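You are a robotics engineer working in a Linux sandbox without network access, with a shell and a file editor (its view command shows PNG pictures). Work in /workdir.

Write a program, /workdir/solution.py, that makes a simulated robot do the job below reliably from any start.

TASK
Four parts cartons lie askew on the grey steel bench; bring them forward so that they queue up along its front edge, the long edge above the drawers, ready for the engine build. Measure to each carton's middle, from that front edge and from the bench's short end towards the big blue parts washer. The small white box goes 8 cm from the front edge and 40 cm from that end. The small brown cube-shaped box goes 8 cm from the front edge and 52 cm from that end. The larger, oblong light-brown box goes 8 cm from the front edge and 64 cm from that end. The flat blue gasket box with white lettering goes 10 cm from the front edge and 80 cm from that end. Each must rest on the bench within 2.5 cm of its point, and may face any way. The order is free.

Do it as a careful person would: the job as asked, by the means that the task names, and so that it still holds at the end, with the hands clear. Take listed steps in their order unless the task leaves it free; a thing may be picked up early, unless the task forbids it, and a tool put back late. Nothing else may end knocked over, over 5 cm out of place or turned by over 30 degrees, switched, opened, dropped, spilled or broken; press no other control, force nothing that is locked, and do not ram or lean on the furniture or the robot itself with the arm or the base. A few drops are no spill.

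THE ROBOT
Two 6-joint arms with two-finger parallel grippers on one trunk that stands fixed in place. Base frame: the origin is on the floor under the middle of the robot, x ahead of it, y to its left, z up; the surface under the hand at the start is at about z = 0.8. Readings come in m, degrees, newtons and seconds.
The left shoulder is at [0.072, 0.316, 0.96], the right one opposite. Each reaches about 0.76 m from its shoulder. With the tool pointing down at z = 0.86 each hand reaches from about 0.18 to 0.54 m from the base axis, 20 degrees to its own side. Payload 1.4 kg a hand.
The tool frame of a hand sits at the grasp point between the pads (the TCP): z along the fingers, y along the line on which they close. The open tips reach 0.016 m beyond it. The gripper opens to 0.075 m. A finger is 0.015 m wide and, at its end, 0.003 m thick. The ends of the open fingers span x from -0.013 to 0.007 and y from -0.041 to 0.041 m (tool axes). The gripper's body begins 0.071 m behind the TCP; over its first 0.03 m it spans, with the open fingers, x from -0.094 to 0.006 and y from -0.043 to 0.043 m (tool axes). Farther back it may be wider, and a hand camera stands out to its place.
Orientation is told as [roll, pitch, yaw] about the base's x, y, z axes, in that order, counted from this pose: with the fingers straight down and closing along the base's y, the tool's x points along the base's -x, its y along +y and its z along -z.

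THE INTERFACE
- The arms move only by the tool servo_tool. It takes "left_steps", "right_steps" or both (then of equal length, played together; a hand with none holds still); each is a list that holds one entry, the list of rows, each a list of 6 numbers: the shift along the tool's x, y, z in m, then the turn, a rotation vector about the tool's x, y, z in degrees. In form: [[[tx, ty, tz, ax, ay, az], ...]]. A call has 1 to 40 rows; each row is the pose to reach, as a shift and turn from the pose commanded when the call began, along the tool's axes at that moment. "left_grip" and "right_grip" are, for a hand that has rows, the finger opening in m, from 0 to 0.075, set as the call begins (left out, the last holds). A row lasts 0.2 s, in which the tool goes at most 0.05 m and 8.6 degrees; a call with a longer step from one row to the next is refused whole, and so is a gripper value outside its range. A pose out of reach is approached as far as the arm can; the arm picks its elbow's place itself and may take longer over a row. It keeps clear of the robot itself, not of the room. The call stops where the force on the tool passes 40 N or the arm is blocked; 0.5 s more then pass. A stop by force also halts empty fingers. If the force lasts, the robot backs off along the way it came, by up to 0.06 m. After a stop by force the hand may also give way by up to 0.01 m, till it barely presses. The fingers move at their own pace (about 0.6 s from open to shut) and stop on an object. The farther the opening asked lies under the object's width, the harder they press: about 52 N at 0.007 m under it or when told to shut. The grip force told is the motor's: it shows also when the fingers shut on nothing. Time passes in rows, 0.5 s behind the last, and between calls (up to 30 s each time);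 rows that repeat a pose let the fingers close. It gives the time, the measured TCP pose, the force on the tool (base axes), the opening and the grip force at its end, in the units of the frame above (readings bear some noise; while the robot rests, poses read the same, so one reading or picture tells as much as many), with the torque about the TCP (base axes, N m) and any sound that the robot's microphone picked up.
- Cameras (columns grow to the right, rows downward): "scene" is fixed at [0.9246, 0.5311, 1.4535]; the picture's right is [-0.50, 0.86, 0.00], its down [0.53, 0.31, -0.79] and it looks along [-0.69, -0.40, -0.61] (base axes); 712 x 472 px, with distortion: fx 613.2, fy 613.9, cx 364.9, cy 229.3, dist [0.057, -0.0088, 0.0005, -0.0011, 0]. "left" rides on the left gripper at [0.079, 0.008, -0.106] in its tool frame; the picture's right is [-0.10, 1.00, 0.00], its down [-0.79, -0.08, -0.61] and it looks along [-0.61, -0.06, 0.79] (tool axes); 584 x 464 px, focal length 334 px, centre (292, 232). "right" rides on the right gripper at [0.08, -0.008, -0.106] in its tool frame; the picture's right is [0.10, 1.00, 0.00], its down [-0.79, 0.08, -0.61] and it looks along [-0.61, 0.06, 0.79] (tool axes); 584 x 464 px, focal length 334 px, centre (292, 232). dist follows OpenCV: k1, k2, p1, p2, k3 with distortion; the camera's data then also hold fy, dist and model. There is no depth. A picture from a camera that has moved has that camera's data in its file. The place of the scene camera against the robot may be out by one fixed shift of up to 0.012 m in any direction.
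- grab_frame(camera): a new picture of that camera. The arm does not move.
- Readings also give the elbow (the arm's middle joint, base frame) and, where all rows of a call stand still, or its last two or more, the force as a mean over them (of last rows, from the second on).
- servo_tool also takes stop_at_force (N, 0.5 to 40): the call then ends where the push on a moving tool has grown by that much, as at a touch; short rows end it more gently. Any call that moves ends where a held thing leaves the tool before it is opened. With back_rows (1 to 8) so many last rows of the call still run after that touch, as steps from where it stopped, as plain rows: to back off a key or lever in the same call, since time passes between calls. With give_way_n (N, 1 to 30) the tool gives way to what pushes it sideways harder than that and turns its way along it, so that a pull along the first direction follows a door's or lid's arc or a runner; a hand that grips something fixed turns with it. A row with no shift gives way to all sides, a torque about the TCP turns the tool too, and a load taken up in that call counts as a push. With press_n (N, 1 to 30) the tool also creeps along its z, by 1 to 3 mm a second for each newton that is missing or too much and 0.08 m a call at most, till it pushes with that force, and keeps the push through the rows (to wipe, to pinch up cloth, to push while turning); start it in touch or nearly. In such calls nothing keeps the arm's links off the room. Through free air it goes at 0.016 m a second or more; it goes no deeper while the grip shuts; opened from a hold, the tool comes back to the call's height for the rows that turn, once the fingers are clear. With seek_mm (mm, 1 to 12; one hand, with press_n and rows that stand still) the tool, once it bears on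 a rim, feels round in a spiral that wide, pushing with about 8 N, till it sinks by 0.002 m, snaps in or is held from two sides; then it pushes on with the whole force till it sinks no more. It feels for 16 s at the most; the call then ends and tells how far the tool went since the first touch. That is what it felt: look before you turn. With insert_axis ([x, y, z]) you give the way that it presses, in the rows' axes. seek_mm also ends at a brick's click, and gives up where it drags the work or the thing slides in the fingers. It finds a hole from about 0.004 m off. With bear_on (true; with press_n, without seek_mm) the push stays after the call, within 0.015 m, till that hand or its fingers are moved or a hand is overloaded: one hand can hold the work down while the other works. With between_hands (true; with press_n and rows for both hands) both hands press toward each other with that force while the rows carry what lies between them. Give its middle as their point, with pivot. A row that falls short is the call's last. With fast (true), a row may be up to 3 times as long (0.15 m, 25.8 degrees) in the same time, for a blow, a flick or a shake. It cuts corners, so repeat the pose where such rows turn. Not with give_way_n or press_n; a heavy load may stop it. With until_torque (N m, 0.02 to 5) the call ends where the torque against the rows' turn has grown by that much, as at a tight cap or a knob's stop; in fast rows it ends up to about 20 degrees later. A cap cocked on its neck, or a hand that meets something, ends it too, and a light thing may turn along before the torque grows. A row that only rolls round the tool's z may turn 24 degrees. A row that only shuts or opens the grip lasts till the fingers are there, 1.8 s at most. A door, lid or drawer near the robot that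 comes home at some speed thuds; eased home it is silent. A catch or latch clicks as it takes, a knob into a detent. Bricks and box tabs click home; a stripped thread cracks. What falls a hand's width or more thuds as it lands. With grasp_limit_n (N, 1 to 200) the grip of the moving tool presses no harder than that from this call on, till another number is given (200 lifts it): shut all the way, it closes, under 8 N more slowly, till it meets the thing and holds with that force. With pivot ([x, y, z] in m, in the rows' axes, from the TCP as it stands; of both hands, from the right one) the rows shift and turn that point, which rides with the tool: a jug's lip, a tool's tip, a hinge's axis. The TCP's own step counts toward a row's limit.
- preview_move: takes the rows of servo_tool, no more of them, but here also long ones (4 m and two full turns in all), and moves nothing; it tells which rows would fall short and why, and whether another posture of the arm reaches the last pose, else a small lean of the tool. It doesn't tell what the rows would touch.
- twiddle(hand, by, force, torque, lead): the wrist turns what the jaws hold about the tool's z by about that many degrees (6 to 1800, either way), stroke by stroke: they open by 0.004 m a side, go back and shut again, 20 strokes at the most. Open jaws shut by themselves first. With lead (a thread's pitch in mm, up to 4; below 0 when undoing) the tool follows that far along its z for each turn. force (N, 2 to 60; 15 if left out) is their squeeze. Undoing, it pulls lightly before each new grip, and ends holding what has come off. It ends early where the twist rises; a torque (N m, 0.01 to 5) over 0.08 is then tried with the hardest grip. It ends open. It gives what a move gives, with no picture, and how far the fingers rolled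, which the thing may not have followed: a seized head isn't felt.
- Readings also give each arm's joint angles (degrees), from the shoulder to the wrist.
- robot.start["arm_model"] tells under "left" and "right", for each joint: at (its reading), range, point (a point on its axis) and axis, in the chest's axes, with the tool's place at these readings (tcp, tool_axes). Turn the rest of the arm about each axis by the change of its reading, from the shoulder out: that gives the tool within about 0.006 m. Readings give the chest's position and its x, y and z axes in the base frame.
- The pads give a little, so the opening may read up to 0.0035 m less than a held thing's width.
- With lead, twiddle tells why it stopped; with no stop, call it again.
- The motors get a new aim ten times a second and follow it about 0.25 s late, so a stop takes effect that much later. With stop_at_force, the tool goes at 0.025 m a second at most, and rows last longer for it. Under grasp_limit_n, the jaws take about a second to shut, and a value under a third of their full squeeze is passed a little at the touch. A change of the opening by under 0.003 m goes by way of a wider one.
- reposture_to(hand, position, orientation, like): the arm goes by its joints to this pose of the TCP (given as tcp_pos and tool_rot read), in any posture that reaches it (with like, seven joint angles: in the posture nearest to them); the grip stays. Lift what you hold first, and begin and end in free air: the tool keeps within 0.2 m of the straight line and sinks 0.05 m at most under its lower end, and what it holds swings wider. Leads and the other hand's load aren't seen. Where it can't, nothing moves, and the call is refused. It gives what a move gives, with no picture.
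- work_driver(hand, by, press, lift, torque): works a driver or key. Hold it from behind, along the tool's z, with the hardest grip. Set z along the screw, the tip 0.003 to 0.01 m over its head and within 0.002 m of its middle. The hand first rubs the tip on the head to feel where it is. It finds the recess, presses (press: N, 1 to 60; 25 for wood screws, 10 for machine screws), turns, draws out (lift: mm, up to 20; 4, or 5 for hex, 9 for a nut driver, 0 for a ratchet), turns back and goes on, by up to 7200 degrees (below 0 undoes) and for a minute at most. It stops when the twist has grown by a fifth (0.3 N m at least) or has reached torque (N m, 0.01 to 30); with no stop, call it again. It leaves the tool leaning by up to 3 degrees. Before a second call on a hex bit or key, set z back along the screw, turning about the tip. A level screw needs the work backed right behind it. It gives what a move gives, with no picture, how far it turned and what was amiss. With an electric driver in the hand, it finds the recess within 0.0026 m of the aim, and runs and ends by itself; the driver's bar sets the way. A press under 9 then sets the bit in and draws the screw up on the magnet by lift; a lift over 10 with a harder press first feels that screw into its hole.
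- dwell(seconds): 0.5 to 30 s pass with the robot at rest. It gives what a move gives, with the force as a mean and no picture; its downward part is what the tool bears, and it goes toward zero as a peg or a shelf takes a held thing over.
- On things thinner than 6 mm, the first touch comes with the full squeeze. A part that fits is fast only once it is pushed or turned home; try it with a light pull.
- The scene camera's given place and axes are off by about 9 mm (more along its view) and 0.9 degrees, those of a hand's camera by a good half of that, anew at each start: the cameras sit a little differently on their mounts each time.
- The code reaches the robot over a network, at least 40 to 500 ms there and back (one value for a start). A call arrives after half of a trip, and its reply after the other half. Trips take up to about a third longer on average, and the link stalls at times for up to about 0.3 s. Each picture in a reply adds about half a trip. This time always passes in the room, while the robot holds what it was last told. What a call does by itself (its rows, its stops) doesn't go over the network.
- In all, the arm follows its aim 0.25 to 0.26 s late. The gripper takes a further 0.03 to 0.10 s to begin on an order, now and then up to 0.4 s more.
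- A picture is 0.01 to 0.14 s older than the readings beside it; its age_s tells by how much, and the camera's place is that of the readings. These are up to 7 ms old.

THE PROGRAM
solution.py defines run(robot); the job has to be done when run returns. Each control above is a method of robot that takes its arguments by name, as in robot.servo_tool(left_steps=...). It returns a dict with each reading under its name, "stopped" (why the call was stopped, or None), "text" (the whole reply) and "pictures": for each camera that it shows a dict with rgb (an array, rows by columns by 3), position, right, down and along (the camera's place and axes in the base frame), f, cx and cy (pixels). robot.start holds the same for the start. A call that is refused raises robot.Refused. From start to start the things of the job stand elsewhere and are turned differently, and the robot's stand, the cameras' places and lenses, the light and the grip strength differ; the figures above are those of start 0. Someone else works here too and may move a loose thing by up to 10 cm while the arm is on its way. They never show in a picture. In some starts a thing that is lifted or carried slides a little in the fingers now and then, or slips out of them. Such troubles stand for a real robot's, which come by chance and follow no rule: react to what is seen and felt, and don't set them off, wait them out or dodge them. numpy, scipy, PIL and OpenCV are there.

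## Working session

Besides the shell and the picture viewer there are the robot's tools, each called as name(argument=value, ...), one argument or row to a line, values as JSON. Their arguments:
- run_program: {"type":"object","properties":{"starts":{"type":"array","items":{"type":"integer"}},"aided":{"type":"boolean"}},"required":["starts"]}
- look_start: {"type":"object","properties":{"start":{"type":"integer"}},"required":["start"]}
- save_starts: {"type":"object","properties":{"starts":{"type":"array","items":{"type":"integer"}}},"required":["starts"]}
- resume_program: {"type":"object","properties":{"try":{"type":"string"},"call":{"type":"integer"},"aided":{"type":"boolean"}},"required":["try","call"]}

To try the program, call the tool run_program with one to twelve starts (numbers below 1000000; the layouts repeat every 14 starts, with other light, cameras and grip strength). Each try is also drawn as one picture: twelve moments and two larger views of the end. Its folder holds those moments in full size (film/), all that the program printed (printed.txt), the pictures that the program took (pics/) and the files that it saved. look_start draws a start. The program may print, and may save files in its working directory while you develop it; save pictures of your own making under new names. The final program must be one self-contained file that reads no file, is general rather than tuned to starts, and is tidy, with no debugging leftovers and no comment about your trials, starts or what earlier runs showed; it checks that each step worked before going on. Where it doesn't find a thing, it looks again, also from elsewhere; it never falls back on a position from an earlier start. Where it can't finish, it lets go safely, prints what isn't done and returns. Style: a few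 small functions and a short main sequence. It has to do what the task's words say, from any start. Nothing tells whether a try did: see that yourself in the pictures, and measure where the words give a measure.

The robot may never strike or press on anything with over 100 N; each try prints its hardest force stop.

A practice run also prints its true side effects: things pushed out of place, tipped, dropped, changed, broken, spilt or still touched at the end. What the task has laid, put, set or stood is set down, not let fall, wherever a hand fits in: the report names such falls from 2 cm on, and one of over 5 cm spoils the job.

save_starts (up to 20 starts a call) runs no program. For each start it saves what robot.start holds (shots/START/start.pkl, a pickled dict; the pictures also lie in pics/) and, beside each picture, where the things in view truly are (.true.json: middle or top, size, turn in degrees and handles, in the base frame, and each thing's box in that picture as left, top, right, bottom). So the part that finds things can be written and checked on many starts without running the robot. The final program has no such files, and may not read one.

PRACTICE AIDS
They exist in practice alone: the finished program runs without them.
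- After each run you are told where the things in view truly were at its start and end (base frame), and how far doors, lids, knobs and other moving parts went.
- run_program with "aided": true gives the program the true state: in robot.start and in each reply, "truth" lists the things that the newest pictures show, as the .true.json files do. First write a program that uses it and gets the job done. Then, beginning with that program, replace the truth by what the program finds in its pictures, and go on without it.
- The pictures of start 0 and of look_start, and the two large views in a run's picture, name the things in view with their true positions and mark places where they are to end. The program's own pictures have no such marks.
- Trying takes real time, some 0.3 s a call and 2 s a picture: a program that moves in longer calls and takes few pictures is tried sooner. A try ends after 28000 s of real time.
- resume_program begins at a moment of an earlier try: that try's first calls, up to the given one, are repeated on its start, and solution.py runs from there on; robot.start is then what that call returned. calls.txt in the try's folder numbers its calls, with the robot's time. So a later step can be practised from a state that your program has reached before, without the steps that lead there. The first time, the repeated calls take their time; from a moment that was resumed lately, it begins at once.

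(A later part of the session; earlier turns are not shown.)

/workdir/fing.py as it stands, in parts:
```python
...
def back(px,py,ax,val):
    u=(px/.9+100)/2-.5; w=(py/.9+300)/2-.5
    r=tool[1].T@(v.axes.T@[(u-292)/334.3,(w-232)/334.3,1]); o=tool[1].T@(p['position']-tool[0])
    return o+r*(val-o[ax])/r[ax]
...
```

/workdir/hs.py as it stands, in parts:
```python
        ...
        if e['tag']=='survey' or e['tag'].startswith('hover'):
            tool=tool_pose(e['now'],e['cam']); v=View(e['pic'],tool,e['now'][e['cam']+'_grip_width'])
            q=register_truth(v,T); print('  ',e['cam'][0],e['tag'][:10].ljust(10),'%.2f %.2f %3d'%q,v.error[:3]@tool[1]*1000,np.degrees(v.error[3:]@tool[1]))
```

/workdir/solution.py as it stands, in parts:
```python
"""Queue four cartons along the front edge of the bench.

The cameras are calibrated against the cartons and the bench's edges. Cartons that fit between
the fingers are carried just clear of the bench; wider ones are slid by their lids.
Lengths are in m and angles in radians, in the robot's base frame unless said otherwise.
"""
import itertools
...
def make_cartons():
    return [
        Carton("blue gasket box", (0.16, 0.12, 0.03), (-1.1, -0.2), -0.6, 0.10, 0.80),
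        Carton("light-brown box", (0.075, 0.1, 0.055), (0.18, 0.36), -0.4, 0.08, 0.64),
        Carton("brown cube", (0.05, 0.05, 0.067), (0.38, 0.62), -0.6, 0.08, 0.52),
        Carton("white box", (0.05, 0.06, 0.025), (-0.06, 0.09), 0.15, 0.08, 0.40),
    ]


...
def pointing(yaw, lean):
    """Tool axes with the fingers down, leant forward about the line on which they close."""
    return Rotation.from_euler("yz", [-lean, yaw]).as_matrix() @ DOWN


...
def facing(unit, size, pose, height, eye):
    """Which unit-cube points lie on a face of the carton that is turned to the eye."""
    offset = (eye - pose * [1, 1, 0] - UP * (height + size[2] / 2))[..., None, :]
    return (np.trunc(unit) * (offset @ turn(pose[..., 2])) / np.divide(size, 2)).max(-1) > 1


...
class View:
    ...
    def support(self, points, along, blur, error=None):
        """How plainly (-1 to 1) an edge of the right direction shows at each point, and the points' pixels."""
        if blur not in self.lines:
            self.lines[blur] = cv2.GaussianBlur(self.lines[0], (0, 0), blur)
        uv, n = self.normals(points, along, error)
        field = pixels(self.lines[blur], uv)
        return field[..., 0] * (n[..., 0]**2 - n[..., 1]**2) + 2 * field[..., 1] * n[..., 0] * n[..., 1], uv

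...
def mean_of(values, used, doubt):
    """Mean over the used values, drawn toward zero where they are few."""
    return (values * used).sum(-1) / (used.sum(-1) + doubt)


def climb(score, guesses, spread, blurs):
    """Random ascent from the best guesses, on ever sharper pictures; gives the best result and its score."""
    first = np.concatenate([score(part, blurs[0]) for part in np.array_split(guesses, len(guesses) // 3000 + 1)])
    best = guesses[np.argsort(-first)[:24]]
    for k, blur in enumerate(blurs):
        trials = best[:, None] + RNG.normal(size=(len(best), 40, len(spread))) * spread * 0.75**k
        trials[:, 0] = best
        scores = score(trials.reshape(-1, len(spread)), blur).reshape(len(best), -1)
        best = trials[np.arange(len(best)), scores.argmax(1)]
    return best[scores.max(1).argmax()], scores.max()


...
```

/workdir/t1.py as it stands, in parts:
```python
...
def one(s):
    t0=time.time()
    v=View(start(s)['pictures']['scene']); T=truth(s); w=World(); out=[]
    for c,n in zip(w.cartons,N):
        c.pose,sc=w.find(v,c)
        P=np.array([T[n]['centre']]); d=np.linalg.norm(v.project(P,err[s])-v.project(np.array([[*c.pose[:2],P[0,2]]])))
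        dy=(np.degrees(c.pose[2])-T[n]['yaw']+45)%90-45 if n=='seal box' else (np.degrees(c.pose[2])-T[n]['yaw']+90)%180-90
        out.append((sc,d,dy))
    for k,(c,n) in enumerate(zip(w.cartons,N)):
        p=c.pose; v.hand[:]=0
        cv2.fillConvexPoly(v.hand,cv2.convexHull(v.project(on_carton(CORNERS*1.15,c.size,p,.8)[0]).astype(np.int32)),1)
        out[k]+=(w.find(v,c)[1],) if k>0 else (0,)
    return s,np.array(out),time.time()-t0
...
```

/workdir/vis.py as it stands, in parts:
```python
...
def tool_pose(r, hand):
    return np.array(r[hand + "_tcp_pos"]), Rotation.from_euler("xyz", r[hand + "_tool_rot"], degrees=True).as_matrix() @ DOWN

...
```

```bash
cd /workdir; cat > core.py <<'E'
"""Queue four cartons along the front edge of the bench.

The cameras are calibrated against the cartons and the bench's edges. Cartons that fit between
the fingers are carried just clear of the bench; wider ones are slid by their lids. After each
move the robot looks again. Lengths are in m and angles in radians, in the base frame.
"""
import itertools
from collections import namedtuple
from dataclasses import dataclass

import cv2
import numpy as np
from scipy.optimize import least_squares
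from scipy.spatial.transform import Rotation

UP = np.array([0.0, 0.0, 1.0])
SIDE = {"left": 1, "right": -1}
DOWN = np.diag([-1.0, 1.0, -1.0])  # tool axes with the fingers straight down
OPEN = 0.075
TIP = 0.016  # how far the fingertips reach beyond the TCP
LIFT = 0.014  # a carried carton's height over the bench
AIM = 0.010  # a carton this near its point is left alone
ALLOWED = 0.025
SEEN = 0.42  # least score of a carton that counts as found
MAX_MOVES = 16
RNG = np.random.default_rng(0)


@dataclass(eq=False)
class Carton:
    name: str
    size: tuple
    warmth: tuple  # range of log(red / blue) on its faces, against the grey of the bench
    lightness: float  # least log brightness of its lid, against the bench
    spot: tuple  # where it goes: from the front edge, from the washer's end
    pose: np.ndarray = None  # x, y, yaw; None while it is not found
    moves: int = 0


def make_cartons():
    return [
        Carton("blue gasket box", (0.16, 0.12, 0.03), (-1.1, -0.2), -0.6, (0.10, 0.80)),
        Carton("light-brown box", (0.075, 0.1, 0.055), (0.18, 0.36), -0.4, (0.08, 0.64)),
        Carton("brown cube", (0.05, 0.05, 0.067), (0.38, 0.62), -0.6, (0.08, 0.52)),
        Carton("white box", (0.05, 0.06, 0.025), (-0.06, 0.09), 0.15, (0.08, 0.40)),
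    ]


class Setback(Exception):
    """A step did not work out."""


# ---------------------------------------------------------------- geometry

def lattice(*axes):
    return np.array(list(itertools.product(*axes)), float)


# Sample points on the cube from -1 to 1, and on the bench's edges (from the front, from the end).
CORNERS = lattice((-1, 1), (-1, 1), (-1, 1))
EDGES = np.vstack([np.roll(lattice(np.linspace(-0.8, 0.8, 6), (-1, 1), (-1, 1)), k, 1) for k in range(3)])
FACES = np.vstack([np.roll(lattice((-1, 1), (-0.7, 0, 0.7), (-0.7, 0, 0.7)), k, 1) for k in range(3)])
FRONT_EDGE = lattice([0], np.linspace(0.02, 1.2, 60))
END_EDGE = lattice(np.linspace(0.02, 0.4, 20), [0])
# Outline of an open finger as the hand's camera sees it, in tool axes.
FINGER = np.array([[-30.5, 37.5, -20], [-7.2, 37.5, 13.2], [6.2, 37.5, 16],
                   [6.2, 40.5, 16], [4, 46.6, -8], [4, 56, -30]]) / 1000


def length(v):
    return np.linalg.norm(v, axis=-1)


def shortened(v, most):
    return v * min(1, most / (length(v) + 1e-9))


def turn(yaw):
    c, s = np.cos(yaw), np.sin(yaw)
    zero = 0 * c
    return np.stack([c, -s, zero, s, c, zero, zero, zero, zero + 1], -1).reshape(*np.shape(yaw), 3, 3)


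def pointing(yaw, lean):
    """Tool axes with the fingers down, leant forward about the line on which they close."""
    return Rotation.from_euler("yz", [-lean, yaw]).as_matrix() @ DOWN


def on_carton(unit, size, pose, height):
    """Puts unit-cube points on a carton, for one pose or many; also gives the way their edges run."""
    axes = np.swapaxes(turn(pose[..., 2]), -1, -2)
    middle = (pose * [1, 1, 0] + UP * (height + size[2] / 2))[..., None, :]
    return unit * np.divide(size, 2) @ axes + middle, (np.abs(unit) < 1) @ axes


def facing(unit, size, pose, height, eye):
    """Which unit-cube points lie on a face of the carton that is turned to the eye."""
    offset = (eye - pose * [1, 1, 0] - UP * (height + size[2] / 2))[..., None, :]
    return (np.trunc(unit) * (offset @ turn(pose[..., 2])) / np.divide(size, 2)).max(-1) > 1


def on_bench(spots, bench):
    """Puts spots on a bench (corner x, corner y, yaw, height); also gives the way their edges run.

    For one who faces the drawers, the washer's end is the left one."""
    axes = np.swapaxes(turn(bench[..., 2]), -1, -2)[..., :2, :] * [[1], [-1]]
    return bench[..., None, [0, 1, 3]] + spots @ axes, (spots != 0) @ axes


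# ---------------------------------------------------------------- pictures

def pixels(image, uv):
    rows, cols = image.shape[:2]
    return image[np.clip(uv[..., 1] + 0.5, 0, rows - 1).astype(int), np.clip(uv[..., 0] + 0.5, 0, cols - 1).astype(int)]


def mean_of(values, used, doubt):
    """Mean over the used values, drawn toward zero where they are few."""
    return (values * used).sum(-1) / (used.sum(-1) + doubt)


def climb(score, guesses, spread, blurs):
    """Random ascent from the best guesses, on ever sharper pictures; gives the best result and its score."""
    first = np.concatenate([score(part, blurs[0]) for part in np.array_split(guesses, len(guesses) // 3000 + 1)])
    best = guesses[np.argsort(-first)[:24]]
    for k, blur in enumerate(blurs):
        trials = best[:, None] + RNG.normal(size=(len(best), 40, len(spread))) * spread * 0.75**k
        trials[:, 0] = best
        scores = score(trials.reshape(-1, len(spread)), blur).reshape(len(best), -1)
        best = trials[np.arange(len(best)), scores.argmax(1)]
    return best[scores.max(1).argmax()], scores.max()


def solve(misfits, start, prior, spread):
    """Robust least squares, with a normal prior on the unknowns."""
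    def residuals(x):
        misfit = misfits(x)
        return np.r_[misfit / (1 + misfit**2)**0.35, (x - prior) / spread]

    return least_squares(residuals, start, x_scale=spread, method="lm", ftol=1e-4).x


class View:
    """A picture and its camera. error is the camera's shift and its turn about the pivot; spread, how large these may be."""

    def __init__(self, picture):
        self.lens = picture
        self.position = self.pivot = np.array(picture["position"])
        self.axes = np.array([picture[k] for k in ("right", "down", "along")]).T
        self.error, self.spread = np.zeros(6), np.full(6, 0.01)
        log = np.log(cv2.GaussianBlur(picture["rgb"].astype(np.float32), (0, 0), 0.7) + 10)
        self.tone = log @ np.float32([[1 / 3, 1, 0.5], [1 / 3, 0, -1], [1 / 3, -1, 0.5]])
        self.slopes = gx, gy = [cv2.Sobel(self.tone, -1, *d, scale=1 / 8) for d in ((1, 0), (0, 1))]
        power = (gx**2 + gy**2).sum(2, keepdims=True) + 0.025**2
        self.lines = {0: np.dstack([(gx**2 - gy**2).sum(2), 2 * (gx * gy).sum(2)]) / power}
        self.hidden = np.zeros(log.shape[:2], np.uint8)

    def correct(self, error, spread):
        """Takes a known error into the camera's place for good."""
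        self.position, self.axes = self.eye(error), Rotation.from_rotvec(error[3:]).as_matrix() @ self.axes
        self.error, self.spread = np.zeros(6), spread

    def mount_on(self, tcp, axes):
        """Sets a hand's camera right against the open fingers in its picture, and masks the hand out."""
        fingers = [FINGER * [1, side, 1] @ axes.T + tcp for side in (1, -1)]
        points = np.vstack([f[:-1] + t * np.diff(f, axis=0) for f in fingers for t in (0.15, 0.4, 0.6, 0.85)])
        along = np.vstack([np.diff(f, axis=0) for f in fingers for _ in range(4)])
        self.spread = np.repeat([0.004, 0.005], 3)
        self.align(points, along / length(along)[:, None])
        self.correct(self.error, np.repeat([0.006, 0.05], 3))
        self.pivot = tcp
        for outline in map(self.project, fingers):
            roots = outline[[-1, 0]] + 4 * (outline[[-1, 0]] - outline[[-2, 1]])
            cv2.fillPoly(self.hidden, [np.vstack([outline, roots]).astype(np.int32)], 1)
            self.hidden[int(outline[:, 1].max()) + 60:] = 1
        self.hidden = cv2.dilate(self.hidden, np.ones((11, 11), np.uint8))

    def eye(self, error=None):
        error = self.error if error is None else error
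        return self.pivot + error[..., :3] + Rotation.from_rotvec(error[..., 3:]).apply(self.position - self.pivot)

    def project(self, points, error=None):
        error = self.error if error is None else error
        q = (points - self.eye(error)[..., None, :]) @ (Rotation.from_rotvec(error[..., 3:]).as_matrix() @ self.axes)
        x, y = (np.clip(q[..., k] / np.maximum(q[..., 2], 1e-3), -2, 2) for k in (0, 1))
        lens = self.lens
        if "dist" in lens:
            k1, k2, p1, p2, k3 = lens["dist"]
            r = x * x + y * y
            gain = 1 + r * (k1 + r * (k2 + r * k3)) + 2 * (p1 * y + p2 * x)
            x, y = x * gain + p2 * r, y * gain + p1 * r
        return np.stack([lens["f"] * x + lens["cx"], lens.get("fy", lens["f"]) * y + lens["cy"]], -1)

    def normals(self, points, along, error=None):
        """Pixels of edge points, and the edges' unit normals there."""
        uv = self.project(points, error)
        step = self.project(points + 0.002 * along, error) - uv
        return uv, step[..., ::-1] * [1, -1] / (length(step)[..., None] + 1e-9)

    def shows(self, uv):
        middle = np.divide(self.hidden.shape[::-1], 2)
        return (np.abs(uv - middle) < middle - 3).all(-1) & (pixels(self.hidden, uv) == 0)

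    def support(self, points, along, blur, error=None):
        """How plainly (-1 to 1) an edge of the right direction shows at each point, and the points' pixels."""
        if blur not in self.lines:
            self.lines[blur] = cv2.GaussianBlur(self.lines[0], (0, 0), blur)
        uv, n = self.normals(points, along, error)
        field = pixels(self.lines[blur], uv)
        return field[..., 0] * (n[..., 0]**2 - n[..., 1]**2) + 2 * field[..., 1] * n[..., 0] * n[..., 1], uv

    def mean_support(self, points, along, blur, error=None, doubt=5):
        support, uv = self.support(points, along, blur, error)
        return mean_of(support, self.shows(uv), doubt)

    def match(self, points, along, reach):
        """Finds the picture's edges within reach pixels of the points; gives a function for the misfit to them."""
        uv, n = self.normals(points, along)
        steps = np.arange(-reach, reach + 0.1, 0.25)
        probe = (uv[:, None] + steps[:, None] * n[:, None]).astype(np.float32)
        power = length(sum(cv2.remap(self.slopes[k], probe, None, cv2.INTER_CUBIC) * n[:, k, None, None] for k in (0, 1)))
        peak = (power >= np.roll(power, 1, 1)) & (power > np.roll(power, -1, 1)) & (np.abs(steps) < reach)
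        merit = peak * np.minimum(power, 0.15) * np.exp(-(steps / reach)**2)
        found = uv + steps[merit.argmax(1), None] * n
        weight = ((merit.max(1) > 0.015) & self.shows(uv)) / 0.7
        return lambda moved, error: ((self.project(moved, error) - found) * n).sum(1) * weight

    def align(self, points, along):
        """Finds the camera's error at which the given edges fall on those in the picture."""
        def score(errors, blur):
            return self.mean_support(points, along, blur, errors, 15) - 0.002 * ((errors / self.spread)**2).sum(-1)

        guesses = RNG.normal(size=(int(1e5 * self.spread[3]), 6)) * self.spread
        self.error, _ = climb(score, guesses, np.minimum(self.spread / 2, 0.012), (5, 5, 3, 3, 2, 2, 1, 1))
        for reach in (4, 3, 2):
            misfit = self.match(points, along, reach)
            self.error = solve(lambda error: misfit(points, error), self.error, 0, self.spread)


# ---------------------------------------------------------------- the bench and the cartons on it

class World:
    def __init__(self):
        self.cartons = make_cartons()
        self.bench = np.array([0.3, 0.6, 0.0, 0.8])  # a first guess, till its edges are found
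        self.rim = FRONT_EDGE  # the spots on its edges that are known
        self.scene_error = np.zeros(6)

    def found(self, but=None):
        return [c for c in self.cartons if c.pose is not None and c is not but]

    def missing(self):
        return [c for c in self.cartons if c.pose is None]

    def goal(self, carton):
        return on_bench(np.array([carton.spot]), self.bench)[0][0, :2]

    def off_by(self, carton):
        return np.inf if carton.pose is None else length(carton.pose[:2] - self.goal(carton))

    def uncovered(self, view, carton=None):
        """Gives a function that tells which pixels, of things at given places, no other carton covers."""
        eye, depth = view.eye()[:2], np.full(view.hidden.shape, 9, np.float32)
        for other in sorted(self.found(carton), key=lambda c: -length(c.pose[:2] - eye)):
            corners = view.project(on_carton(CORNERS, other.size, other.pose, self.bench[3])[0])
            cv2.fillConvexPoly(depth, cv2.convexHull(corners.astype(np.int32)), float(length(other.pose[:2] - eye)))
        return lambda uv, places: pixels(depth, uv) > length(places[..., :2] - eye) - 0.04

    def edges(self, state=None):
        """Points and directions on all known edges, for a state: the bench, then the found cartons' poses."""
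        state = self.state() if state is None else state
        parts = [on_carton(EDGES, c.size, pose, state[3]) for c, pose in zip(self.found(), state[4:].reshape(-1, 3))]
        return [np.vstack(part) for part in zip(*parts, on_bench(self.rim, state[:4]))]

    def state(self):
        return np.concatenate([self.bench] + [c.pose for c in self.found()])

    def in_sight(self, view):
        """Which of the edge points no carton hides from the camera."""
        points, free = self.edges()[0], self.uncovered(view)
        places = np.vstack([np.tile(c.pose, (len(EDGES), 1)) for c in self.found()] + [points[-len(self.rim):] + 0])
        turned = [facing(EDGES, c.size, c.pose, self.bench[3], view.eye()) for c in self.found()]
        return np.concatenate(turned + [np.ones(len(self.rim), bool)]) & free(view.project(points), places)

    def register(self, view):
        """Sets a hand's picture against the known edges; gives how well they then agree."""
        points, along = self.edges()
        uv = view.project(points)
        near = self.in_sight(view) & (np.abs(uv / view.hidden.shape[::-1] - 0.5) < 0.65).all(1)
        if near.sum() < 10:
            return 0
        view.align(points[near], along[near])
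        return view.mean_support(points[near], along[near], 1)

    def adjust(self, views, bench_spread, carton_spread):
        """Fits the bench, the cartons and the cameras to the edges in all these pictures at once."""
        prior = self.state()
        spread = np.r_[bench_spread, np.tile(carton_spread, len(self.found())), *(v.spread for v in views)]
        for reach in (4, 3, 2):
            points, along = self.edges()
            sights = [self.in_sight(v) for v in views]
            matches = [v.match(points[s], along[s], reach) for v, s in zip(views, sights)]

            def misfits(x):
                moved, errors = self.edges(x[:len(prior)])[0], x[len(prior):].reshape(-1, 6)
                return np.concatenate([m(moved[s], e) for m, s, e in zip(matches, sights, errors)])

            x = solve(misfits, np.r_[self.state(), *(v.error for v in views)], np.r_[prior, np.zeros(6 * len(views))], spread)
            self.bench = x[:4]
            for carton, pose in zip(self.found(), x[4:len(prior)].reshape(-1, 3)):
                carton.pose = pose
            for view, error in zip(views, x[len(prior):].reshape(-1, 6)):
                view.error = error

    def likeness(self, view, carton):
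        """Gives two functions that score poses of a carton in a view (up to 1): by colour, and by edges."""
        height, eye, free = self.bench[3], view.eye(), self.uncovered(view, carton)
        steel = view.project(lattice(np.linspace(0.36, 0.62, 20), np.linspace(-0.5, 0.55, 60), [height]))
        light, warmth, _ = np.moveaxis(view.tone - np.median(pixels(view.tone, steel[view.shows(steel)]), 0), 2, 0)
        hue = np.exp(-((warmth - np.clip(warmth, *carton.warmth)) / 0.06)**2)
        bright = np.exp(-(np.minimum(light - carton.lightness, 0) / 0.2)**2)

        def usable(unit, poses, uv):
            return facing(unit, carton.size, poses, height, eye) & view.shows(uv) & free(uv, poses[:, None])

        def by_colour(poses):
            uv = view.project(on_carton(FACES, carton.size, poses, height)[0])
            used = usable(FACES, poses, uv)
            return mean_of(pixels(hue, uv), used, 1) * mean_of(pixels(bright, uv), used & (FACES[:, 2] == 1), 0.5)

        def by_edges(poses, blur):
            support, uv = view.support(*on_carton(EDGES, carton.size, poses, height), blur)
            used = usable(EDGES, poses, uv)
            each_way = mean_of(support.reshape(len(poses), 3, -1), used.reshape(len(poses), 3, -1), 1).clip(0)
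            return np.sqrt(mean_of(support, used, 6).clip(0) * each_way[:, :2].min(1))

        return by_colour, by_edges

    def find_cartons(self, view):
        """Searches a picture, over all that the arms can reach, for the cartons that are missing."""
        for carton in self.missing():
            by_colour, by_edges = self.likeness(view, carton)
            step = min(carton.size[:2]) / 6
            spots = lattice(np.arange(0.22, 0.74, step), np.arange(-0.62, 0.68, step), [0])
            for other in self.found():
                spots = spots[length(spots[:, :2] - other.pose[:2]) > 0.45 * (min(other.size[:2]) + min(carton.size[:2]))]
            colour = by_colour(spots)
            guesses = spots[colour >= 0.5 * colour.max(), None] + lattice([0], [0], np.radians(np.arange(0, 180, 15)))
            pose, score = climb(lambda poses, blur: by_edges(poses, blur) * np.sqrt(by_colour(poses)),
                                guesses.reshape(-1, 3), np.array([step / 2, step / 2, 0.12]), (2, 2, 1.5, 1.5, 1, 1, 1, 1))
            if score > SEEN:
                carton.pose = pose

    def find_front(self, view):
        """The front edge is the long line between the robot and the cartons."""
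        farthest = min([c.pose[0] - 0.02 for c in self.found()] + [0.5])
        guesses = lattice(np.arange(0.16, farthest + 0.05, 0.004), [self.bench[1]], np.arange(-0.15, 0.15, 0.008), [self.bench[3]])
        guesses = guesses[guesses[:, 0] + guesses[:, 1] * guesses[:, 2] < farthest]
        self.bench, score = climb(lambda benches, blur: view.mean_support(*on_bench(FRONT_EDGE, benches), blur),
                                  guesses, np.array([0.002, 0, 0.003, 0]), (2, 1.5, 1, 1))
        self.rim = FRONT_EDGE
        if score < 0.25:
            raise Setback("the bench's front edge is not found")

    def find_end(self, views):
        """The washer's end is the line across at which the front edge stops."""
        corners = on_bench(lattice([0], np.arange(-0.5, 0.3, 0.002)), self.bench)[0]
        benches = np.insert(corners, 2, self.bench[2], axis=1)
        end, before, beyond = (
            np.max([v.mean_support(*on_bench(spots, benches), 1.5, doubt=3) for v in views], 0).clip(0)
            for spots in (END_EDGE, FRONT_EDGE[:6], -FRONT_EDGE[:6]))
        score = end * (1 + before - beyond)
        if score.max() < 0.25:
            raise Setback("the bench's end is not found")
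        self.bench, self.rim = benches[score.argmax()], np.vstack([FRONT_EDGE, END_EDGE])


# ---------------------------------------------------------------- the arms

class Arm:
    """One arm. Its joints are soft, so it keeps the commanded pose (aim) apart from the measured one."""

    def __init__(self, robot, name):
        self.robot, self.name, self.side = robot, name, SIDE[name]
        self.read(robot.start)
        self.aim, self.aim_axes = self.tcp, self.axes

    def read(self, reply):
        self.tcp = np.array(reply[self.name + "_tcp_pos"])
        self.axes = Rotation.from_euler("xyz", reply[self.name + "_tool_rot"], degrees=True).as_matrix() @ DOWN
        self.opening = reply[self.name + "_grip_width"]

    def move(self, aim, axes=None, step=0.03, rest=1, grip=None, **options):
        """Goes straight to a commanded pose, by at most step a row, and rests there for some rows."""
        axes = self.aim_axes if axes is None else axes
        shift = self.aim_axes.T @ (aim - self.aim)
        twist = Rotation.from_matrix(self.aim_axes.T @ axes).as_rotvec(degrees=True)
        count = min(int(max(length(shift) / step, length(twist) / 6)) + 1, 40 - rest)
        parts = np.minimum(np.arange(1, count + rest + 1) / count, 1)
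        options[self.name + "_steps"] = [np.outer(parts, np.r_[shift, twist]).tolist()]
        if grip is not None:
            options[self.name + "_grip"] = grip
        reply = self.robot.servo_tool(**options)
        self.read(reply)
        self.aim, self.aim_axes = (self.tcp, self.axes) if reply["stopped"] else (aim, axes)
        if reply["stopped"]:
            raise Setback(reply["stopped"])

    def descend(self, target, axes, **options):
        """Brings the measured TCP down to a target in short moves; tells whether nothing was in the way."""
        lag = self.tcp[2] - self.aim[2]
        for _ in range(8):
            if self.tcp[2] < target[2] + 0.004:
                return True
            if self.tcp[2] - self.aim[2] > lag + 0.014:
                break
            self.move(self.aim + shortened(target - self.tcp, 0.022), axes, step=0.008, **options)
        return False

    def withdraw(self):
        """Lets go where the hand is, and rises clear of the cartons."""
        self.move(np.r_[self.tcp[:2], self.aim[2]], self.axes, rest=0, grip=OPEN if self.holding else None)
        self.holding = False
        self.move(self.aim + UP * 0.04, step=0.012, rest=0)

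    def park(self):
        """Goes to the robot's side, out of the scene camera's way."""
        if self.tcp[2] < 0.92:
            self.move(np.r_[self.aim[:2], 0.935], step=0.02, rest=0)
        self.move(np.array([0.14, 0.5 * self.side, 1.0]), pointing(0.8 * self.side, 0), grip=OPEN)

    def view(self):
        view = View(self.robot.grab_frame(camera=self.name)["pictures"][self.name])
        view.mount_on(self.tcp, self.axes)
        return view

    def slack(self, tcp, axes):
        """How far a pose lies within the arm's reach, in m; 4 mm count as a degree at a joint's limit."""
        wrist = tcp - axes @ [0.044, 0, 0.166] - [0.06, 0.3 * self.side, 0.96]
        local = turn(-np.arctan2(wrist[1], wrist[0])) @ axes
        pitch = np.arctan2(-local[2, 2], local[0, 2])
        out, rise = length(wrist[:2]) - 0.02 - 0.074 * np.cos(pitch), wrist[2] + 0.074 * np.sin(pitch)
        span, upper, fore = np.hypot(out, rise), 0.264, 0.252
        droop = np.arccos(np.clip((span**2 + fore**2 - upper**2) / (2 * fore * span), -1, 1)) - np.arctan2(rise, out)
        bend, roll = np.degrees(pitch - droop) - 13.8, np.degrees(np.arctan2(local[1, 0], local[1, 1]))
        return min(upper + fore - span, span - 0.12, 0.004 * (88 - abs(bend)), 0.004 * (118 - abs(roll)))
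E
python3 - <<'E'
import sys; sys.path.insert(0,'/workdir')
from core import *
class R: start={'left_tcp_pos':[0,0,0],'left_tool_rot':[0,0,0],'left_grip_width':0}
a=Arm(R,'left')
print(a.slack(np.array([.14,.5,1.]),pointing(.8,0)))
for y,yaw in((.52,.15),(.38,0),(.14,-.2)):
  for z,lean in((1.07,20),(1.09,22),(1.1,25)):
    print(y,z,lean,[round(a.slack(np.array([f-.04,y,z]),pointing(yaw,np.radians(lean))),3) for f in(.2,.25,.3,.35,.4,.45)])
E
```

```text
0.03225948239207145
0.52 1.07 20 [np.float64(0.003), np.float64(0.017), np.float64(0.026), np.float64(0.029), np.float64(0.023), np.float64(0.0)]
0.52 1.09 22 [np.float64(-0.013), np.float64(0.003), np.float64(0.013), np.float64(0.016), np.float64(0.01), np.float64(-0.018)]
0.52 1.1 25 [np.float64(-0.019), np.float64(0.0), np.float64(0.014), np.float64(0.019), np.float64(0.015), np.float64(-0.008)]
0.38 1.07 20 [np.float64(-0.016), np.float64(0.011), np.float64(0.03), np.float64(0.041), np.float64(0.043), np.float64(0.036)]
0.38 1.09 22 [np.float64(-0.029), np.float64(-0.001), np.float64(0.018), np.float64(0.03), np.float64(0.033), np.float64(0.026)]
0.38 1.1 25 [np.float64(-0.035), np.float64(-0.002), np.float64(0.019), np.float64(0.032), np.float64(0.037), np.float64(0.032)]
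0.14 1.07 20 [np.float64(0.002), np.float64(0.021), np.float64(0.034), np.float64(0.041), np.float64(0.039), np.float64(0.027)]
0.14 1.09 22 [np.float64(-0.012), np.float64(0.008), np.float64(0.023), np.float64(0.03), np.float64(0.028), np.float64(0.015)]
0.14 1.1 25 [np.float64(-0.016), np.float64(0.007), np.float64(0.024), np.float64(0.033), np.float64(0.034), np.float64(0.023)]
```

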